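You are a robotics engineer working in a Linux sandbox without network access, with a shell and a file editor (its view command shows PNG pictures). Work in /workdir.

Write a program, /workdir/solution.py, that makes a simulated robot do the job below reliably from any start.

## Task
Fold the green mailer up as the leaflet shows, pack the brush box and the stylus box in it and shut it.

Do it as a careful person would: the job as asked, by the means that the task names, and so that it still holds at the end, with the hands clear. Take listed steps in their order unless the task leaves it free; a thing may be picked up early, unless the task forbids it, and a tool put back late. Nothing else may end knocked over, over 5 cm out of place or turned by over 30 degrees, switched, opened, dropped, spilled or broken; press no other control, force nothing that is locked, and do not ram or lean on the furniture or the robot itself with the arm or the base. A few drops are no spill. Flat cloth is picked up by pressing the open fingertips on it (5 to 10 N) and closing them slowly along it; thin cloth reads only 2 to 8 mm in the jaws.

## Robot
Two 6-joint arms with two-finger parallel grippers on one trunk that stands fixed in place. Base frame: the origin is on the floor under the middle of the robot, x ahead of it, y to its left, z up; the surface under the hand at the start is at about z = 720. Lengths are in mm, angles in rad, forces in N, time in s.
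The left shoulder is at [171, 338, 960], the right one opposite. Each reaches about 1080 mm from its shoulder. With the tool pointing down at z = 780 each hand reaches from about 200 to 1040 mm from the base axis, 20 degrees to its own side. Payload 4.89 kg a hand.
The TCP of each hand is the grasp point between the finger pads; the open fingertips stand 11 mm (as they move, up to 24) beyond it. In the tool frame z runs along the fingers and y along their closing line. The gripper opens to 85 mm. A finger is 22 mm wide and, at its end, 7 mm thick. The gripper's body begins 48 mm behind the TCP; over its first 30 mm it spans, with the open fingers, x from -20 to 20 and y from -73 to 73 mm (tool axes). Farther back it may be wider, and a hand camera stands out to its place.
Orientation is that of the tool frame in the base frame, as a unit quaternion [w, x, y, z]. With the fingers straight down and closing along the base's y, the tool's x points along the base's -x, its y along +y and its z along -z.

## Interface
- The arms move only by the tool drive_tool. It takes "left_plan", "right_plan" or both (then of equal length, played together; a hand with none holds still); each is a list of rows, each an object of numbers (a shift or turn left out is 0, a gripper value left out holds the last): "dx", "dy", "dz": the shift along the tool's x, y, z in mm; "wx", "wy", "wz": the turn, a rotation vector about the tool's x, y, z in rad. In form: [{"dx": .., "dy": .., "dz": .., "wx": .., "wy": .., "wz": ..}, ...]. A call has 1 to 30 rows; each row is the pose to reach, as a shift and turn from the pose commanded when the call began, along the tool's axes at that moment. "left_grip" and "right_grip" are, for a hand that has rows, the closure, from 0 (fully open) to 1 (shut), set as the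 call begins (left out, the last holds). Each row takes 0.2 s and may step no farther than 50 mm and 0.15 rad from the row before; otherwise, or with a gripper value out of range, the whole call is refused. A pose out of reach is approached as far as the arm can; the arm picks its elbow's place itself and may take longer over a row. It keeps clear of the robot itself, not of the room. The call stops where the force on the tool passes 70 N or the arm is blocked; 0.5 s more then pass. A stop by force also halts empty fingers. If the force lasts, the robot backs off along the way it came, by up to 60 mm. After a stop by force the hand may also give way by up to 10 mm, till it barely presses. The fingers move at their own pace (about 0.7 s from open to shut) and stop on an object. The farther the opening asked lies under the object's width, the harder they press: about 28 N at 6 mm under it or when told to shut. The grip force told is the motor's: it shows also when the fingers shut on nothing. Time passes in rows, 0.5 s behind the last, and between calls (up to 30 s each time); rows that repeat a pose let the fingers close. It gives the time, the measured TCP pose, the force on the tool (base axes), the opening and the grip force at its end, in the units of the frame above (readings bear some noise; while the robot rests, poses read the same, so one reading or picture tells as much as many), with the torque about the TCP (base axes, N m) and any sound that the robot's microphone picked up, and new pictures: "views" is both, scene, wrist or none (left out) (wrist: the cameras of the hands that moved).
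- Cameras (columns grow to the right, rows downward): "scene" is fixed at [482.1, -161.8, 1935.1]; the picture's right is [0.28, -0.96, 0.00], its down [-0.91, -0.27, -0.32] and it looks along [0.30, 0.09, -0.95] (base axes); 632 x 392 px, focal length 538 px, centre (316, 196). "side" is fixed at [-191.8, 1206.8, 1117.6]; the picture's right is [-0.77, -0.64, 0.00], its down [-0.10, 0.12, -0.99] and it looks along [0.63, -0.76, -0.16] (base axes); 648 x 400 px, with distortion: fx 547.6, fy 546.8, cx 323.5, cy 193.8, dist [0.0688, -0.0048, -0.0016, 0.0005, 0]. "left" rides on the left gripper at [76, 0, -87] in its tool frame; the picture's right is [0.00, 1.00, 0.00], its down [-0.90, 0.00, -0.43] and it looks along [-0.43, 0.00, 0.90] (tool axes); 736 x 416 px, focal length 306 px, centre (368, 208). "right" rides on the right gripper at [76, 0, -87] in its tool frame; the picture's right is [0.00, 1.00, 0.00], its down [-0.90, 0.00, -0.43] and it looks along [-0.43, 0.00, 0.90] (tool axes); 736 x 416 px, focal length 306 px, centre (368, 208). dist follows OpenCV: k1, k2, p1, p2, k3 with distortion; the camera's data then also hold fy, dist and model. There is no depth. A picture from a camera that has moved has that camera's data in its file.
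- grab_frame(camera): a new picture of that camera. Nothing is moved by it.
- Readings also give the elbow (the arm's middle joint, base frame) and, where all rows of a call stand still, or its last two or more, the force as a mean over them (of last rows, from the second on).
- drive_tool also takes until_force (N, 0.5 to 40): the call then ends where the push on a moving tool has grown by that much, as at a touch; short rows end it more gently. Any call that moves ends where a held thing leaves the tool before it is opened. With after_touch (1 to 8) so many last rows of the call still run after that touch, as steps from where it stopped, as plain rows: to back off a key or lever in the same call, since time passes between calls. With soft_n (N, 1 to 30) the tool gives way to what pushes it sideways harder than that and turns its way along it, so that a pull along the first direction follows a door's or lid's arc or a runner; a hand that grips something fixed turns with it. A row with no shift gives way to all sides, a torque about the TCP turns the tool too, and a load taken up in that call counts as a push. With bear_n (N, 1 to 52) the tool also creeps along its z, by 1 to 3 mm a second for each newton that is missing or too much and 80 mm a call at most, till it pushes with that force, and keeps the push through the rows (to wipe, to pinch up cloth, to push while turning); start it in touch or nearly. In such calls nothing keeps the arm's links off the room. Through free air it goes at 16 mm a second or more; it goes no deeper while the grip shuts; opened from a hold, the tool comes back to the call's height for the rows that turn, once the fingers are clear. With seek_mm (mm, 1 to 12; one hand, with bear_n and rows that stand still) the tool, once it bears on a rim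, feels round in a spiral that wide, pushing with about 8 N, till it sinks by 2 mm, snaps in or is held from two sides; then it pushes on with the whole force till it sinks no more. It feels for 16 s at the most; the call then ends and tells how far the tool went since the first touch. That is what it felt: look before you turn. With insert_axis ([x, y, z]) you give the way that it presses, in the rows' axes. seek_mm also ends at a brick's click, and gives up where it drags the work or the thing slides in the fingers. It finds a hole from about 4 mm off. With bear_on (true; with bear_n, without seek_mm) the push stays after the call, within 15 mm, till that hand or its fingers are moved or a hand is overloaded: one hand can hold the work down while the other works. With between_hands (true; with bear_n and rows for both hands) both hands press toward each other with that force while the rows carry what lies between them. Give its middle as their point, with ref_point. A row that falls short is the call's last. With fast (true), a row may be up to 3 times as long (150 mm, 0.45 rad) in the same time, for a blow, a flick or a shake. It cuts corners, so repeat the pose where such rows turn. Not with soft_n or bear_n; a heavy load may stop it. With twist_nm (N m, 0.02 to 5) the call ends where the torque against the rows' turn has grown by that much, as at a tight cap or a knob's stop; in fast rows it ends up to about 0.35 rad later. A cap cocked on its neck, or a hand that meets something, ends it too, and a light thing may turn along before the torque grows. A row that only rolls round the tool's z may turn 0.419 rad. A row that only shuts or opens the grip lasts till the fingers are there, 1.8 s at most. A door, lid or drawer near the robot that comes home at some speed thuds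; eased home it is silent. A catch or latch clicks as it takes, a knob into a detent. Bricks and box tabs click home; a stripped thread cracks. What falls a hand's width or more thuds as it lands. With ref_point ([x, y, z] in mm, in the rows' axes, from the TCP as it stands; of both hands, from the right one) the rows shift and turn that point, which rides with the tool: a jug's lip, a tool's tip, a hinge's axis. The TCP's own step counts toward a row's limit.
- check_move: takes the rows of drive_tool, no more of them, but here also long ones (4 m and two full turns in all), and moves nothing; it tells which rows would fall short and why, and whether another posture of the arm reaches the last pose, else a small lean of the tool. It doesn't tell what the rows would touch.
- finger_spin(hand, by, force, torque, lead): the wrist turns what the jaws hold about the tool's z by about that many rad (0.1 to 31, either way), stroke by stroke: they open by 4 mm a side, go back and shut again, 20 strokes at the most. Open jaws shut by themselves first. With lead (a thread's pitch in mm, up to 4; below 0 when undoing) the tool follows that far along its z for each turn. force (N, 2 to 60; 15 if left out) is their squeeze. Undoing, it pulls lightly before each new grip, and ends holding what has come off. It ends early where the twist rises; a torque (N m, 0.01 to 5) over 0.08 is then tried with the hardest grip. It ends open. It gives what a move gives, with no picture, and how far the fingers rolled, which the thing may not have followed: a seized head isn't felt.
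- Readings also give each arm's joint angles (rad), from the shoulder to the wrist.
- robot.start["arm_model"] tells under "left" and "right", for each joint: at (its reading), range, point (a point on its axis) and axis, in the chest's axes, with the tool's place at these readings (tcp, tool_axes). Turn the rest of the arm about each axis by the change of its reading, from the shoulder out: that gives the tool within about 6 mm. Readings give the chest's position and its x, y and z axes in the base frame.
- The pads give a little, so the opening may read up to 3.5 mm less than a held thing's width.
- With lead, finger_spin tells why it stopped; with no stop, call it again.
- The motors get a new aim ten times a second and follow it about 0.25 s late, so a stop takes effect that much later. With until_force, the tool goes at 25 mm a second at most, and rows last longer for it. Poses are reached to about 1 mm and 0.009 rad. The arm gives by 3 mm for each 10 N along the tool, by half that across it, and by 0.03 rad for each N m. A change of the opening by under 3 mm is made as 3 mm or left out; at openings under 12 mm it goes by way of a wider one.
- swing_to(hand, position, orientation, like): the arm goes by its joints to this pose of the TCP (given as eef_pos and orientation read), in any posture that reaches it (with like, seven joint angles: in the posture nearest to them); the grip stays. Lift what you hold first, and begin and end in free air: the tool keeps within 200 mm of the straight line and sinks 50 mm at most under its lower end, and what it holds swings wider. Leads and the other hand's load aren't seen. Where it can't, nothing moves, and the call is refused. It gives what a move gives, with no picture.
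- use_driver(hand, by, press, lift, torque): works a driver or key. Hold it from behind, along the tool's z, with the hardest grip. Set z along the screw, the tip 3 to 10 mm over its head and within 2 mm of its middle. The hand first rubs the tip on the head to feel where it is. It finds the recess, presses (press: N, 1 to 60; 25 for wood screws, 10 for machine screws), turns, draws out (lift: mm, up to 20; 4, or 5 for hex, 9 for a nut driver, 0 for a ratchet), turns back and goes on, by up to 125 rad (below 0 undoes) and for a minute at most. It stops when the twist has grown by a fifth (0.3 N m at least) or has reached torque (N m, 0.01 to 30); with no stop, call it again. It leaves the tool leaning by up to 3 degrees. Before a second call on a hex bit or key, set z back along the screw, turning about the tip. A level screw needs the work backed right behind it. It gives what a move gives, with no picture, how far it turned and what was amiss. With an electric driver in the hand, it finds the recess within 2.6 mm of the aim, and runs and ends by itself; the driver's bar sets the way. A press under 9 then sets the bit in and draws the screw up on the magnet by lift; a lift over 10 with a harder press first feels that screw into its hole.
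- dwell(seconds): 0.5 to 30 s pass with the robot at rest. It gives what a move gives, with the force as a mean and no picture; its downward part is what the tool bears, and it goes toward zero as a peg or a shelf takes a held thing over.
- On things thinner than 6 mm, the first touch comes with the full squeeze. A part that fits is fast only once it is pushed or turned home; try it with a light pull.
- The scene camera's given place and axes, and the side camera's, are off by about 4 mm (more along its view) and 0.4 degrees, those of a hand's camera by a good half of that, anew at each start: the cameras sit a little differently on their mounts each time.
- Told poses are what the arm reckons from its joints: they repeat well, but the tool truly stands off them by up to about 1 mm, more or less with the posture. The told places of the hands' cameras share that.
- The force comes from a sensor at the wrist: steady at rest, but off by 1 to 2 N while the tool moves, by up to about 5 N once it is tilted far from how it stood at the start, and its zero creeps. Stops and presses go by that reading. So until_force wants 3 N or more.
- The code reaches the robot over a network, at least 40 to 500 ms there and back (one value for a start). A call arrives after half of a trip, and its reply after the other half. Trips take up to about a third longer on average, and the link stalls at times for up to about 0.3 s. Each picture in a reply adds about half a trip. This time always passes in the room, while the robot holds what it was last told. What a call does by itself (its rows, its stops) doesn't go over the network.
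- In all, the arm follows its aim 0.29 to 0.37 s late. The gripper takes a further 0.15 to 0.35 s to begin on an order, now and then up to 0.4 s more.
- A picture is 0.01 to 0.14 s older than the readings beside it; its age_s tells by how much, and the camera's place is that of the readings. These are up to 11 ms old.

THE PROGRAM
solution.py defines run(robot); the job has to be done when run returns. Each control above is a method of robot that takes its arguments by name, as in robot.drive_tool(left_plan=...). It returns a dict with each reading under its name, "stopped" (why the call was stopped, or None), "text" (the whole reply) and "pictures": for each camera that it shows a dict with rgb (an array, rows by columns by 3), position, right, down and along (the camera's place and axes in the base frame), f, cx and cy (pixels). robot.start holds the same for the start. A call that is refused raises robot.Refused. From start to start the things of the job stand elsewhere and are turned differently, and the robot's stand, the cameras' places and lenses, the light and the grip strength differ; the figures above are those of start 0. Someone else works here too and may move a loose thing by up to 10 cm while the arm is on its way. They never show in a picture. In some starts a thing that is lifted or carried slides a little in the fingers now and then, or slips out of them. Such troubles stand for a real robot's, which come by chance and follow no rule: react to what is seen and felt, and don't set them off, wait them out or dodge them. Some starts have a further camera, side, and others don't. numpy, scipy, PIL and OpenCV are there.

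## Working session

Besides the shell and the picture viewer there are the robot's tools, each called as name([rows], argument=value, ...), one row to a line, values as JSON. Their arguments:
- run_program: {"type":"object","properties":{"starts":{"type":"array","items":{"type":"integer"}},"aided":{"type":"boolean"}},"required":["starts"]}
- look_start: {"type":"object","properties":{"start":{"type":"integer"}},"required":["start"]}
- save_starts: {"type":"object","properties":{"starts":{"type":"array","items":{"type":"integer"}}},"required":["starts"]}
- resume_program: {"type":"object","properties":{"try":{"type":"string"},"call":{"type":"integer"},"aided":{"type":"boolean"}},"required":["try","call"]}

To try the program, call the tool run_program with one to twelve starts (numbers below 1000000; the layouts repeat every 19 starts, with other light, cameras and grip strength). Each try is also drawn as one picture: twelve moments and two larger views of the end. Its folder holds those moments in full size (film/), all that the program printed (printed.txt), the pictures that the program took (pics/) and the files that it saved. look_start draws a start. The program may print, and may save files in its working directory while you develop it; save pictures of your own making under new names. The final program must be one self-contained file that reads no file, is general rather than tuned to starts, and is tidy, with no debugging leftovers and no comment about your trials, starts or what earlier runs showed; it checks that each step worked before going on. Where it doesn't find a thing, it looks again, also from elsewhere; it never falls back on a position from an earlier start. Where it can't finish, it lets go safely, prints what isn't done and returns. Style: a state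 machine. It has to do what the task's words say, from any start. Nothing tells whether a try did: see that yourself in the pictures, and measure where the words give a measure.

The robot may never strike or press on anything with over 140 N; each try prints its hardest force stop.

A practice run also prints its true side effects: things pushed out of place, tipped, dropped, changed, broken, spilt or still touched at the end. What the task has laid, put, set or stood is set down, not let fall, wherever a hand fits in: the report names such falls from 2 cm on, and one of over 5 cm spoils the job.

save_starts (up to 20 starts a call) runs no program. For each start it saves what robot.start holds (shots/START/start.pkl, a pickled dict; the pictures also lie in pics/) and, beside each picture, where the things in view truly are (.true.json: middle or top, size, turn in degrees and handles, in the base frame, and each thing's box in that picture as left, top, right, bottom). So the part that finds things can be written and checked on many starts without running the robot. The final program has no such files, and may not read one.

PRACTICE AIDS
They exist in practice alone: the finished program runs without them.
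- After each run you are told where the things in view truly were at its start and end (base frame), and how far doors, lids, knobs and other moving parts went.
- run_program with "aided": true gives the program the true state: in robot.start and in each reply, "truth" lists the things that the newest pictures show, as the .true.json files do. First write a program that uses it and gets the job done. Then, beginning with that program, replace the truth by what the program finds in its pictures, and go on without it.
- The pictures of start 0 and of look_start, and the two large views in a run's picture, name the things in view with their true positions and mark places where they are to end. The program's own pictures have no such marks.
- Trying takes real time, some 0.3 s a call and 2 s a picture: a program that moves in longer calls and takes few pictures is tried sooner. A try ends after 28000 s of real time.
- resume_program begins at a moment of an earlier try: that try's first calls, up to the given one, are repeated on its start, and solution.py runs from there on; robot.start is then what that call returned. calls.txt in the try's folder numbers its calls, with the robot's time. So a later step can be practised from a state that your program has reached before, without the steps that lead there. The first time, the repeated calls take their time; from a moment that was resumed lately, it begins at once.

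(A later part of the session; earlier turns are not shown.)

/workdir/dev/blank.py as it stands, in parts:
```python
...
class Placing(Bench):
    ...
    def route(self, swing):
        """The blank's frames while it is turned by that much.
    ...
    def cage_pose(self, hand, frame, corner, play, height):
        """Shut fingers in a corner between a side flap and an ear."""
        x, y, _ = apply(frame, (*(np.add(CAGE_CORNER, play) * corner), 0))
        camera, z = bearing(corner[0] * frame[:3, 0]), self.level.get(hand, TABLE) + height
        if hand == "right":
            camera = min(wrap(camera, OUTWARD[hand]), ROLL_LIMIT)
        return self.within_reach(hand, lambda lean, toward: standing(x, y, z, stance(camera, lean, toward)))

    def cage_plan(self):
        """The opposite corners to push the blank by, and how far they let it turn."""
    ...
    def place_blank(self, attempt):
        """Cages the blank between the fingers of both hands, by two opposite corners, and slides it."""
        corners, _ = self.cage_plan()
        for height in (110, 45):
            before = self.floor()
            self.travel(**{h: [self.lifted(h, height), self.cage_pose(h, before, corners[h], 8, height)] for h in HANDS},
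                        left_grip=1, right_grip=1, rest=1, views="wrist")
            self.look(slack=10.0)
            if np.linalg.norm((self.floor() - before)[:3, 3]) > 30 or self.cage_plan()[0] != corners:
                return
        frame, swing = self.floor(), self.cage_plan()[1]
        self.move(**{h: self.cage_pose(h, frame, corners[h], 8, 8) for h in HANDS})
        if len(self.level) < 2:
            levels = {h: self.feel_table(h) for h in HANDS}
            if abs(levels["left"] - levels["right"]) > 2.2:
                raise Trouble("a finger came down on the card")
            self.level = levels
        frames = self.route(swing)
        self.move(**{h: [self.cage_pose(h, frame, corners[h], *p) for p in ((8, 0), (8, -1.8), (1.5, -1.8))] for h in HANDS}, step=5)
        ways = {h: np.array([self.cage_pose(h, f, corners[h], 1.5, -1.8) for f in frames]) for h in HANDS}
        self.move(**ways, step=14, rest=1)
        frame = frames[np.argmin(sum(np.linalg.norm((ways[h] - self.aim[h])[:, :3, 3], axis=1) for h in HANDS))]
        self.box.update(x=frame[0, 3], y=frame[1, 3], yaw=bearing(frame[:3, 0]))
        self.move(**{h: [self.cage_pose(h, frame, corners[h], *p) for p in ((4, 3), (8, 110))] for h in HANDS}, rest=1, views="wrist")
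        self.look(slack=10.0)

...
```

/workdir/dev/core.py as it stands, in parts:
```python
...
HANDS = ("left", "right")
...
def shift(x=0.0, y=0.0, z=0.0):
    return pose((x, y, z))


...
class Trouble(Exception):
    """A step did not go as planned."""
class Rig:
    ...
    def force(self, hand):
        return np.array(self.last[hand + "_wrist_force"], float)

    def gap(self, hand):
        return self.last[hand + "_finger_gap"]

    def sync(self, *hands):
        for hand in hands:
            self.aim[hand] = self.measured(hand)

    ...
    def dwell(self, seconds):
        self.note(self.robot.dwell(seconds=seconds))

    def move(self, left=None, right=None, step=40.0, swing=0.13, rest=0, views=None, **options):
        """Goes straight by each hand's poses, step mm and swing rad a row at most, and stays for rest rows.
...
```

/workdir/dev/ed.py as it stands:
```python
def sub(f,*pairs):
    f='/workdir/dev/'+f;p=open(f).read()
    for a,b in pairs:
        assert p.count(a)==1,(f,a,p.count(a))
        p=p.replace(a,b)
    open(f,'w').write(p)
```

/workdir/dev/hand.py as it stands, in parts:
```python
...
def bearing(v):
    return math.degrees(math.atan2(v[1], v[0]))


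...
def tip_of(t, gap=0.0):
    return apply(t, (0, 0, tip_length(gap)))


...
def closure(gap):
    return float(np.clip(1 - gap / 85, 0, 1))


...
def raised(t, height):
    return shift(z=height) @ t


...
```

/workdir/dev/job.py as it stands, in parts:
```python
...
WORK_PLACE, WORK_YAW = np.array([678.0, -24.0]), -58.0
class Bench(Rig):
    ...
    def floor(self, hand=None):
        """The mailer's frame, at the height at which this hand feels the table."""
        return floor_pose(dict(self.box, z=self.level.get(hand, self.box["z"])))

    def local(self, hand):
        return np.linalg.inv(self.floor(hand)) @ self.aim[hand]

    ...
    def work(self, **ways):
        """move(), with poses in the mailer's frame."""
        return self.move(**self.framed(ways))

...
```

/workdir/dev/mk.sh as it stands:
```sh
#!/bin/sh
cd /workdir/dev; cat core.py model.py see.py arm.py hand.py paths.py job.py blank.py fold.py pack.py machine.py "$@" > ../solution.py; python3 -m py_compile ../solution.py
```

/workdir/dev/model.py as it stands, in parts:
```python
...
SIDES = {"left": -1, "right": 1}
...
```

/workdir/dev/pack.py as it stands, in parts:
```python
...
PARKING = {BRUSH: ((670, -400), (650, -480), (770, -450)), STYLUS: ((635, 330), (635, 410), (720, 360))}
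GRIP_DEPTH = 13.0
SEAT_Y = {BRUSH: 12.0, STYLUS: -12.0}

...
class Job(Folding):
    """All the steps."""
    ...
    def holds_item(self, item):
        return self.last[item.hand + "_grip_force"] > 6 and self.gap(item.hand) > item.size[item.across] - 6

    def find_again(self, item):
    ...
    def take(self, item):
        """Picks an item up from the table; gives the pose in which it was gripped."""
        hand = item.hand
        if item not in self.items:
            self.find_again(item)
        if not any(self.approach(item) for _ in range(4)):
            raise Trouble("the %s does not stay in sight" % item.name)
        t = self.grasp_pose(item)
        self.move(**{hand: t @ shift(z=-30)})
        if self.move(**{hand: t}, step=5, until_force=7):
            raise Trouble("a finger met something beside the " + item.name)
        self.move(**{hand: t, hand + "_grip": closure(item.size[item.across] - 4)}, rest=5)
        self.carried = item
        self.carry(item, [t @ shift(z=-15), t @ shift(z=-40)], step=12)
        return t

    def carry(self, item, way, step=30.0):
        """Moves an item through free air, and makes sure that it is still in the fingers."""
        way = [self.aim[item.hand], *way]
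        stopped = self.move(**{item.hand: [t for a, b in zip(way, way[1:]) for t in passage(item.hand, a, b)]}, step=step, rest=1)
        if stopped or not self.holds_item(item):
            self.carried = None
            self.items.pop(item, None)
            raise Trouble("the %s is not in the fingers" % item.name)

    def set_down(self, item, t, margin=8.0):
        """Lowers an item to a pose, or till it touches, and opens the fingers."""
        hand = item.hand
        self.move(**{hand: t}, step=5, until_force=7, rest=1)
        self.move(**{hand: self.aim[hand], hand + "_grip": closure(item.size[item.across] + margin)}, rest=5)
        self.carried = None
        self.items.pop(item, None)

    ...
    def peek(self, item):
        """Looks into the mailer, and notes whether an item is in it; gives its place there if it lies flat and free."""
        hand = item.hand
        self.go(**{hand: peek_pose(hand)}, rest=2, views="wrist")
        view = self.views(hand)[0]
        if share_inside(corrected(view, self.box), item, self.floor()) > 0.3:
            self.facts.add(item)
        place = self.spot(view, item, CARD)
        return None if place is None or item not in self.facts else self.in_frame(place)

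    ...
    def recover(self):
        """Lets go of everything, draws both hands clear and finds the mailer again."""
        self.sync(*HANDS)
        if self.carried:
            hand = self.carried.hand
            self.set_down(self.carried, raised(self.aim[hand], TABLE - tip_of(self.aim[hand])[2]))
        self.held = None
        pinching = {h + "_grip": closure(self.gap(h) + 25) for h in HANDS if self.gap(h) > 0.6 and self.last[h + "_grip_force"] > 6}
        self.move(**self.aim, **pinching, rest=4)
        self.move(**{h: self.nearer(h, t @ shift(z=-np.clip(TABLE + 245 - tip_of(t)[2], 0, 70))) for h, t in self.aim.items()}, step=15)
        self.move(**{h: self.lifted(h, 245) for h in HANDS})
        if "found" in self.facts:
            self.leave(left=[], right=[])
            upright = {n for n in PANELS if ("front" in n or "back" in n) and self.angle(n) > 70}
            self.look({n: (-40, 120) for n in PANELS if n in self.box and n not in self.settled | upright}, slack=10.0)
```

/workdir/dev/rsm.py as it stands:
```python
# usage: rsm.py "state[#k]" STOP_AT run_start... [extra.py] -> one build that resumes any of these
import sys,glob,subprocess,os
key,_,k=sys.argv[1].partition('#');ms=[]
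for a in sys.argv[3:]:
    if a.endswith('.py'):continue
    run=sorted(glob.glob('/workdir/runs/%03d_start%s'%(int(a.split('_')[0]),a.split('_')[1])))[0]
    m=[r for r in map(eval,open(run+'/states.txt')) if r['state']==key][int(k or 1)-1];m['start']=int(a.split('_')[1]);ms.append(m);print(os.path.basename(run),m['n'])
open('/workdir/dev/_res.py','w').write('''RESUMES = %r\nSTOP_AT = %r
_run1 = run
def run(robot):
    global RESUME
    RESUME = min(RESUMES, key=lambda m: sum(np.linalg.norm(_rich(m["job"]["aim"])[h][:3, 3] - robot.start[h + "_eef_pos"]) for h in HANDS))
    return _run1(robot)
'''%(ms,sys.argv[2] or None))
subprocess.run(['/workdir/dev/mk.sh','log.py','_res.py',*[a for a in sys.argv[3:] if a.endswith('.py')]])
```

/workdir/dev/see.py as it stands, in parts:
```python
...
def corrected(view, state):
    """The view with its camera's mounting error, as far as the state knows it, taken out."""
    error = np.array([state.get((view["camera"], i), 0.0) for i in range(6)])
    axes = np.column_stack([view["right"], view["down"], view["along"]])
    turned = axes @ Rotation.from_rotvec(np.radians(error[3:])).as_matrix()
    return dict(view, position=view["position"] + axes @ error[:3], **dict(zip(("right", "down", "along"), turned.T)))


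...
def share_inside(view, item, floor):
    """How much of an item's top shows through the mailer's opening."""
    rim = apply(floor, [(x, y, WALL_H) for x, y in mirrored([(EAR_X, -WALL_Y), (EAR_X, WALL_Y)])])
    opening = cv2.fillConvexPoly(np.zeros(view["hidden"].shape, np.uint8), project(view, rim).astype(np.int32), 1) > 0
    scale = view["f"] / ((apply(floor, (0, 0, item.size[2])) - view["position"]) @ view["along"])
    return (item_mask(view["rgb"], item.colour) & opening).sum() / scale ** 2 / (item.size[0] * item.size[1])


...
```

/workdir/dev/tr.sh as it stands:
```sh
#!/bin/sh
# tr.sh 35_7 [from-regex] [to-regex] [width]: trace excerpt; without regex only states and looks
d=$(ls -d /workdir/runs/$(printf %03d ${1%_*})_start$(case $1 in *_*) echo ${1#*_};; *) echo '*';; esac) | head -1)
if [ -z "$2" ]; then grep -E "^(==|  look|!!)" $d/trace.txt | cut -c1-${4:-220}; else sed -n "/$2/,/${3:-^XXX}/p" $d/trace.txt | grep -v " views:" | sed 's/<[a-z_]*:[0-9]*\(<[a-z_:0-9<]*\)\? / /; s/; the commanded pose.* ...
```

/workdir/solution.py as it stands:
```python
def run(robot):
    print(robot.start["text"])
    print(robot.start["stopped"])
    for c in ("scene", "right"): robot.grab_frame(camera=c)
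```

resume_program(try="070_start66", call=19)

```text
start 66: the program ran to its end; ended at 49 s after 2 calls; force stops 1, the hardest at 70 N; side effects: none; picture: runs/074_start66/film.png
truly, at the start (base frame, mm): green mailer middle [668.0, -136.0, 721.0], turned -102.0 degrees; brush box middle [853.0, -400.0, 729.0], turned -111.0 degrees; green mailer inside top [672.0, -136.0, 723.0], turned -102.0 degrees; stylus box middle [813.0, 161.0, 729.0], turned -89.0 degrees; green mailer left front ear middle [612.0, -14.0, 721.0], turned to -0.0 degrees (shut 90.0, open 0.0); green mailer left inner wall middle [705.0, 42.0, 721.0], turned to -0.0 degrees (shut 90.0, open 0.0); green mailer left wall top middle [698.0, 11.0, 721.0], turned to -0.0 degrees (shut 90.0, open 0.0); green mailer left outer wall middle [692.0, -21.0, 721.0], turned to -0.0 degrees (shut 90.0, open 0.0); green mailer front wall middle [589.0, -119.0, 721.0], turned to 0.0 degrees (shut 90.0, open 0.0); green mailer left back ear middle [767.0, -47.0, 721.0], turned to 0.0 degrees (shut 90.0, open 0.0); green mailer back wall middle [747.0, -152.0, 721.0], turned to -0.0 degrees (shut 90.0, open 0.0); green mailer right front ear middle [568.0, -225.0, 721.0], turned to -0.0 degrees (shut 90.0, open 0.0); green mailer left lid wing middle [844.0, -72.0, 721.0], turned to 0.0 degrees (shut 90.0, open 0.0)
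truly, at the end (base frame, mm): green mailer middle [650.0, -75.0, 722.0], turned -81.0 degrees; brush box middle [853.0, -400.0, 729.0], turned -111.0 degrees; green mailer inside top [654.0, -74.0, 723.0], turned -81.0 degrees; stylus box middle [634.0, 329.0, 729.0], turned -80.0 degrees; green mailer right front ear middle [589.0, -194.0, 722.0], turned to 0.0 degrees (shut 90.0, open 0.0); green mailer left back ear middle [710.0, 44.0, 722.0], turned to 0.0 degrees (shut 90.0, open 0.0); green mailer right wall top middle [674.0, -223.0, 722.0], turned to 0.0 degrees (shut 90.0, open 0.0); green mailer left wall top middle [626.0, 73.0, 722.0], turned to 0.0 degrees (shut 90.0, open 0.0); green mailer right outer wall middle [668.0, -191.0, 722.0], turned to -0.0 degrees (shut 90.0, open 0.0); green mailer left outer wall middle [631.0, 41.0, 722.0], turned to -0.0 degrees (shut 90.0, open 0.0); green mailer right inner wall middle [679.0, -254.0, 722.0], turned to 0.0 degrees (shut 90.0, open 0.0); green mailer left inner wall middle [621.0, 104.0, 722.0], turned to 0.0 degrees (shut 90.0, open 0.0); green mailer left lid wing middle [792.0, 47.0, 722.0], turned to 0.0 degrees (shut 90.0, open 0.0); green mailer right back ear middle [745.0, -168.0, 722.0], turned to 0.0 degrees (shut 90.0, open 0.0); green mailer front wall middle [570.0, -88.0, 722.0], turned to 0.0 degrees (shut 90.0, open 0.0); green mailer left front ear middle [554.0, 18.0, 722.0], turned to 0.0 degrees (shut 90.0, open 0.0)
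truly, parts that move: green mailer left front ear turns from 90 (shut) to 0 (open) degrees: -0 at the start, -0 to -0 on the way, 0 at the end; green mailer left inner wall turns from 90 (shut) to 0 (open) degrees: -0 at the start, -0 to -0 on the way, 0 at the end; green mailer left wall top turns from 90 (shut) to 0 (open) degrees: -0 at the start, -0 to -0 on the way, 0 at the end; green mailer left outer wall turns from 90 (shut) to 0 (open) degrees: -0 at the start, -0 to -0 on the way, -0 at the end; green mailer front wall turns from 90 (shut) to 0 (open) degrees: 0 at the start, 0 to 0 on the way, 0 at the end; green mailer left back ear turns from 90 (shut) to 0 (open) degrees: 0 at the start, 0 to 0 on the way, 0 at the end; green mailer back wall turns from 90 (shut) to 0 (open) degrees: -0 at the start, -0 to -0 on the way, -0 at the end; green mailer right front ear turns from 90 (shut) to 0 (open) degrees: -0 at the start, -0 to -0 on the way, 0 at the end
time_s: 48.0
left_eef_pos: [685.5, 81.1, 743.9]
left_orientation: [-0.001, 0.645, 0.764, 0.0]
left_wrist_force: [-0.4, 0.7, 1.6]
left_moment: [-0.04, 0.08, -0.02]
left_finger_gap: 0.0
left_grip_force: 29.3
left_joint angles: [0.307, 0.819, 0.0, 1.492, 2.307, 1.573, -1.094]
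left_elbow: [354.0, 319.9, 1250.0]
right_eef_pos: [614.0, -225.9, 743.5]
right_orientation: [0.001, 0.763, -0.646, -0.002]
right_wrist_force: [-0.8, -0.4, 2.8]
right_moment: [-0.13, 0.0, -0.02]
right_finger_gap: 0.0
right_grip_force: 27.3
right_joint angles: [0.105, 0.618, 0.0, 1.908, 2.522, 1.569, -1.632]
right_elbow: [304.1, -387.0, 1305.9]
left joints allow a turn about the tool's z of: [1.92, -4.014]
right joints allow a turn about the tool's z of: [4.538, -1.396]
chest position: [-0.3, 0.1, 959.9]
chest axes: [[1.0, 0.0002, 0.0002], [-0.0002, 1.0, -0.0001], [-0.0002, 0.0001, 1.0]]
stops so far: 1, the hardest at 70 N
stopped in row 15 (right hand): the force on the tool passed its limit at 70 N (the readings are from after the stop); the commanded pose is now the measured one
stopped in row 15 (right hand): the force on the tool passed its limit at 70 N (the readings are from after the stop); the commanded pose is now the measured one
```

```bash
cd /workdir/dev && cat > x1.py <<'E'
def run(robot):
    g = Job(robot)
    l, r = (tip_of(g.aim[h]) for h in HANDS)
    g.level = {h: tip_of(g.aim[h])[2] for h in HANDS}
    for h in HANDS: g.aim[h] = raised(g.aim[h], -1.8)
    c = (l + r) / 2
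    g.box.update(x=c[0], y=c[1], yaw=bearing(r - l) + 22.7)
    g.lane = 0.75 * c[1] + 0.25 * WORK_PLACE[1]; g.work_place = WORK_PLACE.copy()
    corners, swing = g.cage_plan(); frames = g.route(swing)
    print(g.box, g.level, corners, swing, len(frames))
    for name, height, step in (("as is", -1.8, 14), ("light", -0.6, 14), ("slow", -1.8, 8), ("as is", -1.8, 14)):
        ways = {h: np.array([g.cage_pose(h, f, corners[h], 1.5, height) for f in frames]) for h in HANDS}
        stops = []
        for trip in range(20):
            w = {h: v[::-1] if trip % 2 else v for h, v in ways.items()}
            k = 0
            for _ in range(4):
                s = g.move(**{h: v[k:] for h, v in w.items()}, step=step, rest=1)
                if not s: break
                k = int(np.argmin(sum(np.linalg.norm((w[h] - g.aim[h])[:, :3, 3], axis=1) for h in HANDS)))
                stops.append((trip, s[11:32], g.aim["right"][:2, 3].round().tolist()))
        print(name, stops, [g.force(h).round(1).tolist() for h in HANDS])
E
./mk.sh x1.py
```

```text
(no output)
```

resume_program(try="070_start66", call=18)

```text
start 66: the program ran to its end; ended at 558 s after 108 calls; force stops 8, the hardest at 70 N; side effects: post box left back ear is still touched; post box right side is still touched; picture: runs/075_start66/film.png
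truly, at the start (base frame, mm): green mailer middle [668.0, -136.0, 721.0], turned -102.0 degrees; brush box middle [853.0, -400.0, 729.0], turned -111.0 degrees; green mailer inside top [672.0, -136.0, 723.0], turned -102.0 degrees; stylus box middle [813.0, 161.0, 729.0], turned -89.0 degrees; green mailer left front ear middle [612.0, -14.0, 721.0], turned to -0.0 degrees (shut 90.0, open 0.0); green mailer left inner wall middle [705.0, 42.0, 721.0], turned to -0.0 degrees (shut 90.0, open 0.0); green mailer left wall top middle [698.0, 11.0, 721.0], turned to -0.0 degrees (shut 90.0, open 0.0); green mailer left outer wall middle [692.0, -21.0, 721.0], turned to -0.0 degrees (shut 90.0, open 0.0); green mailer front wall middle [589.0, -119.0, 721.0], turned to 0.0 degrees (shut 90.0, open 0.0); green mailer left back ear middle [767.0, -47.0, 721.0], turned to 0.0 degrees (shut 90.0, open 0.0); green mailer back wall middle [747.0, -152.0, 721.0], turned to -0.0 degrees (shut 90.0, open 0.0); green mailer right front ear middle [568.0, -225.0, 721.0], turned to -0.0 degrees (shut 90.0, open 0.0); green mailer left lid wing middle [844.0, -72.0, 721.0], turned to 0.0 degrees (shut 90.0, open 0.0)
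truly, at the end (base frame, mm): green mailer middle [665.0, -135.0, 722.0], turned -102.0 degrees; brush box middle [853.0, -400.0, 729.0], turned -111.0 degrees; green mailer inside top [669.0, -136.0, 723.0], turned -102.0 degrees; stylus box middle [634.0, 329.0, 729.0], turned -80.0 degrees; green mailer left back ear middle [764.0, -47.0, 722.0], turned to 0.0 degrees (shut 90.0, open 0.0); green mailer right front ear middle [565.0, -224.0, 722.0], turned to 0.0 degrees (shut 90.0, open 0.0); green mailer right wall top middle [633.0, -282.0, 721.0], turned to 0.0 degrees (shut 90.0, open 0.0); green mailer left wall top middle [696.0, 11.0, 722.0], turned to 0.0 degrees (shut 90.0, open 0.0); green mailer right outer wall middle [640.0, -250.0, 722.0], turned to -0.0 degrees (shut 90.0, open 0.0); green mailer left outer wall middle [689.0, -21.0, 722.0], turned to 0.0 degrees (shut 90.0, open 0.0); green mailer right inner wall middle [627.0, -313.0, 722.0], turned to 0.0 degrees (shut 90.0, open 0.0); green mailer left inner wall middle [703.0, 42.0, 722.0], turned to -0.0 degrees (shut 90.0, open 0.0); green mailer left lid wing middle [841.0, -73.0, 722.0], turned to 0.0 degrees (shut 90.0, open 0.0); green mailer right back ear middle [720.0, -257.0, 722.0], turned to 0.1 degrees (shut 90.0, open 0.0); green mailer back wall middle [744.0, -152.0, 722.0], turned to -0.0 degrees (shut 90.0, open 0.0); green mailer left front ear middle [610.0, -14.0, 722.0], turned to 0.0 degrees (shut 90.0, open 0.0)
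truly, parts that move: green mailer left front ear turns from 90 (shut) to 0 (open) degrees: -0 at the start, -0 to -0 on the way, 0 at the end; green mailer left inner wall turns from 90 (shut) to 0 (open) degrees: -0 at the start, -0 to -0 on the way, -0 at the end; green mailer left wall top turns from 90 (shut) to 0 (open) degrees: -0 at the start, -0 to -0 on the way, 0 at the end; green mailer left outer wall turns from 90 (shut) to 0 (open) degrees: -0 at the start, -0 to -0 on the way, 0 at the end; green mailer front wall turns from 90 (shut) to 0 (open) degrees: 0 at the start, 0 to 0 on the way, 0 at the end; green mailer left back ear turns from 90 (shut) to 0 (open) degrees: 0 at the start, 0 to 0 on the way, 0 at the end; green mailer back wall turns from 90 (shut) to 0 (open) degrees: -0 at the start, -0 to -0 on the way, -0 at the end; green mailer right front ear turns from 90 (shut) to 0 (open) degrees: -0 at the start, -0 to 0.3 on the way, 0 at the end
{'x': np.float64(666.6324877751902), 'y': np.float64(-136.59294392328067), 'z': 720.0, 'yaw': -102.09429763990263} {'left': np.float64(719.9016594294555), 'right': np.float64(719.5018512201692)} {'left': (-1, 1), 'right': (1, -1)} 44.094297639902635 13
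as is [(2, 'row 16 (right hand): ', [621.0, -228.0]), (6, 'row 17 (right hand): ', [633.0, -224.0])] [[-0.6, 5.0, 6.5], [-0.5, 4.3, 6.6]]
light [(0, 'row 16 (right hand): ', [621.0, -229.0]), (8, 'row 18 (right hand): ', [643.0, -218.0]), (14, 'row 13 (right hand): ', [592.0, -241.0]), (16, 'row 14 (right hand): ', [602.0, -237.0])] [[-0.4, 2.7, 3.0], [-0.4, 2.0, 3.5]]
slow [] [[-2.3, 3.9, 6.0], [-2.5, 3.2, 6.6]]
as is [(2, 'row 15 (right hand): ', [613.0, -233.0]), (10, 'row 13 (right hand): ', [593.0, -242.0])] [[-1.8, 4.2, 5.8], [-1.1, 3.7, 6.3]]
```

```bash
cd /workdir/dev && cat > /workdir/tmp/e2.py <<'E'
exec(open('ed.py').read())
sub('core.py',
('''    def sync(self, *hands):
''','''    def squeeze(self, hand):
        return self.last[hand + "_grip_force"]

    def sync(self, *hands):
'''))
sub('blank.py',('self.move(**ways, step=14, rest=1)','self.move(**ways, step=7, rest=1)'))
sub('pack.py',
('''        return self.last[item.hand + "_grip_force"] > 6 and self.gap(item.hand) > item.size[item.across] - 6
''','''        """Whether the fingers, asked to close beyond an item's width, are still kept apart by it."""
        return self.gap(item.hand) > item.size[item.across] - (6 if self.squeeze(item.hand) > 2.5 else 1.5)
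'''),
('''        self.move(**{hand: t, hand + "_grip": closure(item.size[item.across] - 4)}, rest=5)
        self.carried = item
''','''        for under in (4, 7.5, 11):
            self.move(**{hand: t, hand + "_grip": closure(item.size[item.across] - under)}, rest=5)
            if self.squeeze(hand) > CARTON_GRIP:
                break
        self.carried = item
'''),
('''GRIP_DEPTH = 13.0
''','''GRIP_DEPTH, CARTON_GRIP = 13.0, 8.0
'''),
('''        if stopped or not self.holds_item(item):
            self.carried = None
            self.items.pop(item, None)
            raise Trouble("the %s is not in the fingers" % item.name)
''','''        if stopped:
            self.dwell(1.5)
        if not self.holds_item(item):
            self.carried = None
            self.items.pop(item, None)
            raise Trouble("the %s is not in the fingers" % item.name)
        if stopped:
            raise Trouble(stopped)
'''),
('if share_inside(corrected(view, self.box), item, self.floor()) > 0.3:','if 0.3 < share_inside(corrected(view, self.box), item, self.floor()) < 2.2:'),
('''            hand = self.carried.hand
            self.set_down(''','''            hand = self.carried.hand
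            x, y, z = tip_of(t := self.local(hand))
            if self.settled and math.hypot(x, y) < 190:
                self.work(**{hand: [shift(aside, 0, max(0.0, 90 - z)) @ t for aside in (0, 225 * SIDES[hand] - x)]}, step=15)
            self.set_down('''),
('self.gap(h) > 0.6 and self.last[h + "_grip_force"] > 6}','self.gap(h) > 0.6 and self.squeeze(h) > 2.5}'))
sub('x1.py',('(("as is", -1.8, 14), ("light", -0.6, 14), ("slow", -1.8, 8), ("as is", -1.8, 14))','(("7", -1.8, 7), ("8", -1.8, 8), ("7", -1.8, 7), ("5", -1.8, 5), ("7", -1.8, 7), ("14", -1.8, 14))'))
E
python3 /workdir/tmp/e2.py && ./mk.sh x1.py && grep -n grip_force *.py | grep -v "^dry\|^old"; grep -h "take:\|carry:" ../runs/0[45]*/trace.txt | grep -o " g[0-9.]*" | sort | uniq -c | sort -k2 | tr '\n' ' '; grep -h -A3 "carry.*STOP" ../runs/0[457]*/trace.txt | cut -c1-220
```

```text
core.py:85:        return self.last[hand + "_grip_force"]
      1  g32.5       8  g35.1       4  g35.2      17  g35.5      92  g35.6      23  g35.7       4  g37.2       2  g37.6       1  g51.1       7  g53.8      15  g54.0       8  g54.1      22  g54.2      21  g54.3      45  g54.4      30  g54.5       3  g55.5       4  g55.6       8  g55.7      30  g55.9      25  g56.0      16  g56.1       6  g56.2      21  g56.3      33  g56.4       4  g56.5       2  g56.6      10  g56.7       4  g56.8       8  g74.7      16  g74.8      12  g74.9       8  g75.1      42  g75.2      32  g75.3      24  g75.6      20  g75.7 241 t750.4 carry:1501<pack:1563 R25 p[199.   -0.5  66.5] f[ 0.2  0.8 -0.1] g32.5 STOP stopped in row 17 (right hand): the held thing left the tool; the commanded pose is now the measured one
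!! the brush box is not in the fingers
242 t752.3 recover:1594<recover:1653 L5 p[-264.7  -65.6  290.4] f[ 0.7  0.3 -0.1] g29.9 R5 p[198.9  -0.8  66.7] f[-0.3  1.7 -0.7] g32.5
243 t754.2 recover:1595<recover:1653 L5 p[-264.7  -65.6  290.4] f[0.4 0.5 0.2] g29.9 R5 p[199.2 -12.8 135.4] f[-0.4  1.6 -0.7] g32.5
--
279 t796.3 carry:1530<pack:1592 L20 p[-155.8  -12.5   82.3] f[ 0.8  0.1 -0.4] g51.1 STOP stopped in row 14 (left hand): the held thing left the tool; the commanded pose is now the measured one
!! the stylus box is not in the fingers
280 t798.0 recover:1623<recover:1682 L5 p[-155.5  -12.6   82.2] f[0.3 0.4 0. ] g51.1 R5 p[265.2 -65.3 290.6] f[ 0.4 -0.6  2.4] g0.0
281 t799.8 recover:1624<recover:1682 L5 p[-155.7  -12.9  152.4] f[ 0.8 -0.1 -0.1] g51.1 R5 p[265.2 -65.3 290.5] f[ 0.2 -0.6  2.5] g0.0
```

resume_program(try="070_start66", call=18)

```text
start 66: the program ran to its end; ended at 1190 s after 221 calls; force stops 1, the hardest at 70 N; side effects: post box right front ear is still touched; post box right side is still touched; post box left side is still touched; picture: runs/076_start66/film.png
truly, at the start (base frame, mm): green mailer middle [668.0, -136.0, 721.0], turned -102.0 degrees; brush box middle [853.0, -400.0, 729.0], turned -111.0 degrees; green mailer inside top [672.0, -136.0, 723.0], turned -102.0 degrees; stylus box middle [813.0, 161.0, 729.0], turned -89.0 degrees; green mailer left front ear middle [612.0, -14.0, 721.0], turned to -0.0 degrees (shut 90.0, open 0.0); green mailer left inner wall middle [705.0, 42.0, 721.0], turned to -0.0 degrees (shut 90.0, open 0.0); green mailer left wall top middle [698.0, 11.0, 721.0], turned to -0.0 degrees (shut 90.0, open 0.0); green mailer left outer wall middle [692.0, -21.0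, 721.0], turned to -0.0 degrees (shut 90.0, open 0.0); green mailer front wall middle [589.0, -119.0, 721.0], turned to 0.0 degrees (shut 90.0, open 0.0); green mailer left back ear middle [767.0, -47.0, 721.0], turned to 0.0 degrees (shut 90.0, open 0.0); green mailer back wall middle [747.0, -152.0, 721.0], turned to -0.0 degrees (shut 90.0, open 0.0); green mailer right front ear middle [568.0, -225.0, 721.0], turned to -0.0 degrees (shut 90.0, open 0.0); green mailer left lid wing middle [844.0, -72.0, 721.0], turned to 0.0 degrees (shut 90.0, open 0.0)
truly, at the end (base frame, mm): green mailer middle [667.0, -143.0, 721.0], turned -104.0 degrees; brush box middle [853.0, -400.0, 729.0], turned -111.0 degrees; green mailer inside top [671.0, -144.0, 723.0], turned -104.0 degrees; stylus box middle [634.0, 329.0, 729.0], turned -80.0 degrees; green mailer right front ear middle [564.0, -228.0, 722.0], turned to 0.4 degrees (shut 90.0, open 0.0); green mailer left back ear middle [770.0, -58.0, 722.0], turned to 0.1 degrees (shut 90.0, open 0.0); green mailer left wall top middle [703.0, 3.0, 721.0], turned to 0.0 degrees (shut 90.0, open 0.0); green mailer right wall top middle [630.0, -288.0, 721.0], turned to 0.0 degrees (shut 90.0, open 0.0); green mailer left inner wall middle [711.0, 33.0, 722.0], turned to -0.0 degrees (shut 90.0, open 0.0); green mailer right outer wall middle [638.0, -257.0, 721.0], turned to -0.0 degrees (shut 90.0, open 0.0); green mailer left outer wall middle [696.0, -29.0, 721.0], turned to -0.0 degrees (shut 90.0, open 0.0); green mailer right inner wall middle [622.0, -319.0, 722.0], turned to -0.0 degrees (shut 90.0, open 0.0); green mailer left lid wing middle [846.0, -87.0, 722.0], turned to 0.1 degrees (shut 90.0, open 0.0);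 green mailer right back ear middle [717.0, -266.0, 722.0], turned to 0.0 degrees (shut 90.0, open 0.0); green mailer left front ear middle [616.0, -19.0, 722.0], turned to 0.0 degrees (shut 90.0, open 0.0); green mailer front wall middle [589.0, -123.0, 722.0], turned to 0.0 degrees (shut 90.0, open 0.0)
truly, parts that move: green mailer left front ear turns from 90 (shut) to 0 (open) degrees: -0 at the start, -0 to -0 on the way, 0 at the end; green mailer left inner wall turns from 90 (shut) to 0 (open) degrees: -0 at the start, -0 to -0 on the way, -0 at the end; green mailer left wall top turns from 90 (shut) to 0 (open) degrees: -0 at the start, -0 to -0 on the way, 0 at the end; green mailer left outer wall turns from 90 (shut) to 0 (open) degrees: -0 at the start, -0 to -0 on the way, -0 at the end; green mailer front wall turns from 90 (shut) to 0 (open) degrees: 0 at the start, 0 to 0 on the way, 0 at the end; green mailer left back ear turns from 90 (shut) to 0 (open) degrees: 0 at the start, 0 to 0.1 on the way, 0.1 at the end; green mailer back wall turns from 90 (shut) to 0 (open) degrees: -0 at the start, -0 to -0 on the way, -0 at the end; green mailer right front ear turns from 90 (shut) to 0 (open) degrees: -0 at the start, -0 to 0.4 on the way, 0.4 at the end
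{'x': np.float64(666.6324877751902), 'y': np.float64(-136.59294392328067), 'z': 720.0, 'yaw': -102.09429763990263} {'left': np.float64(719.9016594294555), 'right': np.float64(719.5018512201692)} {'left': (-1, 1), 'right': (1, -1)} 44.094297639902635 13
7 [] [[-1.6, 4.5, 5.7], [-2.9, 3.1, 6.3]]
8 [] [[-1.7, 4.7, 6.2], [-2.5, 3.8, 6.6]]
7 [] [[-1.9, 3.8, 6.5], [-3.2, 2.6, 6.3]]
5 [] [[-2.0, 4.0, 6.3], [-2.3, 3.1, 5.7]]
7 [] [[-2.0, 4.4, 6.3], [-1.8, 3.6, 6.2]]
14 [(0, 'row 21 (right hand): ', [678.0, -203.0])] [[6.7, 10.7, 3.2], [-8.0, -2.8, 8.7]]
```

```bash
cd /workdir/dev && cat > h2.py <<'E'
def HOOK(g):
    carry0, fired = g.carry, []
    def carry(it, way, step=30.0):
        carry0(it, way, step)
        print("carry gap", g.gap(it.hand), "grip", g.squeeze(it.hand))
        if step == 12 and len(way) == 1 and not fired:
            fired.append(1)
            raise Trouble("simulated stop with the box held")
    g.carry = carry
    share0 = share_inside
    def share(*a):
        s = share0(*a); print("share %.2f" % s); return s
    globals()["share_inside"] = share
E
python3 rsm.py "pack the brush box" "fold the wings" 71_67 h2.py
```

```text
071_start67 207
```

resume_program(try="071_start67", call=207, aided=true)

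```text
start 67: the program ran to its end; ended at 764 s after 78 calls; force stops 0; side effects: none; picture: runs/077_start67/film.png
truly, at the start (base frame, mm): green mailer middle [861.0, 31.0, 721.0], turned 94.0 degrees; brush box middle [1008.0, -207.0, 729.0], turned -90.0 degrees; green mailer inside top [857.0, 31.0, 723.0], turned 94.0 degrees; stylus box middle [940.0, 312.0, 729.0], turned -119.0 degrees; green mailer left lid wing middle [708.0, -77.0, 721.0], turned to 0.0 degrees (shut 90.0, open 0.0); green mailer left back ear middle [789.0, -81.0, 721.0], turned to 0.0 degrees (shut 90.0, open 0.0); green mailer right lid wing middle [695.0, 119.0, 721.0], turned to 0.0 degrees (shut 90.0, open 0.0); green mailer left inner wall middle [873.0, -150.0, 721.0], turned to -0.0 degrees (shut 90.0, open 0.0); green mailer left wall top middle [871.0, -119.0, 721.0], turned to -0.0 degrees (shut 90.0, open 0.0); green mailer left outer wall middle [869.0, -86.0, 721.0], turned to -0.0 degrees (shut 90.0, open 0.0); green mailer right back ear middle [775.0, 133.0, 721.0], turned to 0.0 degrees (shut 90.0, open 0.0); green mailer tuck flap middle [627.0, 16.0, 721.0], turned to -0.0 degrees (shut 90.0, open 0.0); green mailer lid middle [702.0, 21.0, 721.0], turned to -0.0 degrees (shut 90.0, open 0.0); green mailer right inner wall middle [849.0, 212.0, 721.0], turned to -0.0 degrees (shut 90.0, open 0.0); green mailer right wall top middle [851.0, 181.0, 721.0], turned to -0.0 degrees (shut 90.0, open 0.0); green mailer back wall middle [781.0, 26.0, 721.0], turned to -0.0 degrees (shut 90.0, open 0.0)
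truly, at the end (base frame, mm): green mailer middle [678.0, -24.0, 721.0], turned -58.0 degrees; brush box middle [706.0, -9.0, 732.0], turned 121.0 degrees; green mailer inside top [682.0, -22.0, 723.0], turned -58.0 degrees; stylus box middle [668.0, -28.0, 732.0], turned -58.0 degrees; green mailer left lid wing middle [694.0, 102.0, 822.0], turned to 0.1 degrees (shut 90.0, open 0.0); green mailer left wall top middle [633.0, 49.0, 779.0], turned to 94.2 degrees (shut 90.0, open 0.0); green mailer tuck flap middle [780.0, 40.0, 885.0], turned to -0.0 degrees (shut 90.0, open 0.0); green mailer left front ear middle [608.0, 33.0, 749.0], turned to 89.4 degrees (shut 90.0, open 0.0); green mailer lid middle [745.0, 18.0, 821.0], turned to -32.0 degrees (shut 90.0, open 0.0); green mailer left outer wall middle [631.0, 51.0, 751.0], turned to 89.5 degrees (shut 90.0, open 0.0); green mailer left inner wall middle [635.0, 45.0, 751.0], turned to 85.0 degrees (shut 90.0, open 0.0); green mailer left back ear middle [658.0, 64.0, 749.0], turned to 89.4 degrees (shut 90.0, open 0.0); green mailer right lid wing middle [798.0, -65.0, 822.0], turned to 0.0 degrees (shut 90.0, open 0.0); green mailer front wall middle [634.0, -51.0, 750.0], turned to 90.0 degrees (shut 90.0, open 0.0); green mailer right wall top middle [723.0, -96.0, 780.0], turned to 80.4 degrees (shut 90.0, open 0.0); green mailer back wall middle [722.0, 4.0, 751.0], turned to 89.2 degrees (shut 90.0, open 0.0)
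truly, parts that move: green mailer left lid wing turns from 90 (shut) to 0 (open) degrees: 0 at the start, -0.9 to 2.4 on the way, 0.1 at the end; green mailer left back ear turns from 90 (shut) to 0 (open) degrees: 0 at the start, -23.7 to 152.4 on the way, 89.4 at the end; green mailer right lid wing turns from 90 (shut) to 0 (open) degrees: 0 at the start, 0 to 0 on the way, 0 at the end; green mailer left inner wall turns from 90 (shut) to 0 (open) degrees: -0 at the start, -0 to 108.6 on the way, 85 at the end; green mailer left wall top turns from 90 (shut) to 0 (open) degrees: -0 at the start, -0 to 95.2 on the way, 94.2 at the end; green mailer left outer wall turns from 90 (shut) to 0 (open) degrees: -0 at the start, -0 to 90.5 on the way, 89.5 at the end; green mailer right back ear turns from 90 (shut) to 0 (open) degrees: 0 at the start, -23.7 to 154.3 on the way, 89.4 at the end; green mailer tuck flap turns from 90 (shut) to 0 (open) degrees: -0 at the start, -0 to -0 on the way, -0 at the end
carry gap 37.7 grip 10.8
carry gap 37.7 grip 10.5
carry gap 35.5 grip 12.8
carry gap 35.5 grip 12.6
carry gap 35.5 grip 12.4
[229] pack the brush box: simulated stop with the box held
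share 0.00
carry gap 35.5 grip 12.1
carry gap 35.5 grip 12.4
carry gap 35.5 grip 12.7
share 1.12
share 1.12
share 1.14
carry gap 54.4 grip 12.0
carry gap 54.4 grip 12.1
carry gap 54.4 grip 11.8
share 0.97
t764 fmax5 repeats: {'place the blank': 2, 'pack the brush box': 2}
```

```bash
cd /workdir && for d in runs/041* runs/044* runs/047* runs/052* runs/071*; do echo -n "$d: "; a=$(sed -n '/== pack the brush/,/== fold the wings/p' $d/trace.txt | grep "look" | tail -1 | grep -o " [lr]t=[0-9]*" | tr -d '\n'); echo "before:$a | end:$(grep look $d/trace.txt | tail -1 | grep -o " \([lr][tio]\|lid\|tuck\|F\|B\)=[0-9]*" | tr -d '\n')"; done; cd dev; ./tr.sh 71_67 "roll the right" "lean the lid back" 200
```

```text
runs/041_start0: before: lt=94 rt=94 | end: lid=90 lt=94 li=86 rt=94 ri=85 tuck=
runs/041_start10: before: lt=94 rt=93 | end: lid=90 lt=94 li=85 rt=93 ri=86 tuck=
runs/041_start2: before: lt=94 rt=81 | end: lid=90 lt=94 li=86 ri=87 tuck=
runs/041_start3: before: lt=94 rt=82 | end: lid=90 lt=94 li=86 ri=87 tuck=
runs/044_start20: before: lt=94 rt=95 | end: lid=90 lt=94 li=85 rt=94 ri=85 tuck=
runs/044_start23: before: lt=94 rt=80 | end: lid=90 lt=94 li=86 rt=93 ri=87 tuck=
runs/044_start24: before: lt=94 rt=95 | end: lid=90 lt=94 li=85 rt=94 ri=85 tuck=
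runs/044_start25: before: lt=80 rt=80 | end: lid=91 tuck=
runs/044_start27: before: rt=95 | end: lid=90 lt=94 li=85 rt=95 ri=85 tuck=
runs/044_start28: before: lt=94 rt=94 | end: lid=90 lt=94 li=85 rt=94 ri=85 tuck=
runs/047_start30: before: lt=94 rt=95 | end: lid=90 lt=94 li=86 rt=95 ri=85 tuck=
runs/047_start31: before: lt=94 rt=95 | end: lid=90 lt=94 li=86 rt=94 ri=85 tuck=
runs/047_start32: before: lt=94 rt=93 | end: lid=90 lt=93 li=87 rt=93 ri=86 tuck=
runs/047_start33: before: lt=93 rt=80 | end: lid=90 lt=93 li=86 tuck=
runs/047_start34: before: lt=94 rt=95 | end: lid=90 lt=94 li=86 rt=95 ri=85 tuck=
runs/047_start35: before: lt=94 | end: lid=90 lt=94 li=86 rt=93 ri=86 tuck=
runs/047_start36: before: lt=94 rt=95 | end: lid=90 lt=94 li=86 rt=95 ri=85 tuck=
runs/047_start37: before: | end: lid= tuck= lt=94 li=85 ro=51 rt=30 ri=78 B= F=
runs/047_start39: before: | end: lid= tuck= lt=94 li=86 rt=24 ri=54 B= F= ro=
runs/047_start40: before: lt=94 rt=80 | end: lid=90 tuck=
runs/052_start41: before: lt=81 rt=81 | end: lid=90 lt=87 rt=87 tuck=
runs/052_start42: before: lt=94 rt=81 | end: lid=91 lt=94 li=86 tuck=
runs/052_start43: before: rt=81 | end: lid=89 tuck=
runs/052_start44: before: lt=94 rt=95 | end: lid=90 lt=94 li=86 rt=94 ri=85 tuck=
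runs/052_start45: before: rt=95 | end: lid=90 ri=87 tuck=
runs/052_start46: before: rt=95 | end: lid=90 lt=94 li=85 rt=95 ri=84 tuck=
runs/052_start47: before: lt=81 rt=94 | end: lid=89 rt=94 ri=85 tuck=
runs/052_start48: before: lt=93 rt=95 | end: lid=90 li=87 rt=93 ri=86 tuck=
runs/052_start56: before: rt=95 | end: lid=90 lt=94 li=86 rt=95 ri=85 tuck=
runs/052_start58: before: lt=94 rt=93 | end: lid=90 lt=94 li=86 rt=93 ri=86 tuck=
runs/071_start66: before: lt=94 rt=95 | end: lid=90 lt=94 li=85 rt=95 ri=85 tuck=
runs/071_start67: before: lt=94 rt=80 | end: lid=90 lt=94 li=85 tuck=
== roll the right side #1 call 181 t536
182 t540.0 enter:955 L0 p[-31.6 -51.5  31.5] f[ 0.7 -1.7  5. ] g3.0 R16 p[192.4  -6.7  37.6] f[ 1.9  1.3 -1.3] g77.0
183 t542.3 roll_side:1318 L0 p[-31.6 -51.5  31.4] f[-0.9 -1.3  4.6] g3.0 R8 p[157.   -6.6  60.9] f[ 2.2  1.3 -1.6] g77.0
184 t544.6 roll_side:1318 L0 p[-31.6 -51.5  31.4] f[-0.6 -1.6  5.1] g3.0 R8 p[117.   -7.2  77.3] f[ 2.3  1.9 -1.4] g77.0
185 t546.4 roll_side:1318 L0 p[-31.7 -51.5  31.4] f[ 0.1 -1.4  4.5] g3.0 R6 p[102.2  -6.7  68.1] f[3.1 1.4 0.9] g77.3
186 t548.7 roll_side:1318 L0 p[-31.8 -51.5  31.3] f[-0.7 -1.2  4.8] g3.0 R6 p[84.7 -7.8 64.6] f[ 3.4  0.9 -0.6] g85.5
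187 t550.8 roll_side:1318 L0 p[-31.9 -51.4  31.3] f[-0.8 -1.6  4.8] g3.0 R6 p[73.8 -8.3 59.1] f[2.8 1.9 0.3] g85.1
188 t553.2 roll_side:1318 L0 p[-31.8 -51.4  31.3] f[-0.9 -1.6  5. ] g3.0 R6 p[68.9 -8.8 49. ] f[1.  1.1 1.1] g70.3
189 t555.5 roll_side:1318 R6 p[68.1 -9.1 38.4] f[0.5 0.8 1.9] g59.6
190 t557.7 roll_side:1318 R6 p[70.4 -9.8 25.1] f[-1.2  1.6  2. ] g48.1
191 t560.4 roll_side:1318 R5 p[ 76.5 -10.1  15.7] f[-1.3  0.3  1.5] g35.5 STOP row 5 (right hand): the held thing left the tool
192 t561.2 roll_side:1318 L1 p[-32.5 -52.1  31.3] f[-0.7 -1.9  4.7] g3.0 R1 p[ 76.4 -10.1  15.9] f[-1.6  0.1  1.4] g35.5
193 t564.3 roll_side:1318 R5 p[ 79.2 -10.4  14.3] f[-0.5  1.3  0.3] g25.2 STOP row 5 (right hand): the held thing left the tool
194 t565.9 roll_side:1318 L1 p[-30.7 -52.   31.2] f[-0.1 -1.3  1. ] g3.0 R1 p[ 79.7 -10.4  14.5] f[-1.   0.6  0.6] g25.2 STOP row 1 (right hand): the held thing left the tool
195 t566.7 roll_side:1318 L1 p[-30.3 -51.9  31.1] f[ 5.  -0.   3.5] g3.3 R1 p[ 80.4 -10.1  14.6] f[-6.8 -0.2  0.8] g25.2
196 t568.8 roll_side:1318 L0 p[-31.2 -52.1  31.1] f[ 2.3 -1.   3.7] g3.3 R5 p[83.5 -9.8 14.9] f[-4.7  0.1  1.2] g17.0
197 t570.7 roll_side:1318 L0 p[-32.2 -52.2  31.2] f[-1.9 -1.7  3.8] g3.0 R5 p[85.9 -9.8 14.9] f[2.5 0.1 0.2] g9.2
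198 t572.7 roll_side:1322 R5 p[85.5 -9.9 15.9] f[ 0.1  0.2 -0.2] g31.4
199 t577.0 leave:959 L0 p[-32.1 -52.1  31.1] f[-0.4 -1.3  3.9] g3.0 R18 p[134.7 -65.4 291. ] f[-0.1  0.9 -0.4] g31.4 | heard: click
  look(0.1s) 199: lid=-8(-1) lt=94(-4) li=85(+5) rt=80(+10) ri=99(-9) x=678(-0.2) y=-24(+1.6) yaw=-58(-0.6) tuck=?(2)
== lean the lid back #1 call 199 t577
```

```bash
cd /workdir/dev && ./mk.sh && python3 dry.py 0 q | tail -2 && cp ../solution.py /workdir/tmp/final_v2.py && md5sum ../solution.py && grep -c "HOOK\|truth" ../solution.py
```

```text
the mailer is folded, packed and shut
dry 0 227 calls 760 s
b44604b365bf8c93bebe5f04a8352d57  ../solution.py
0
```

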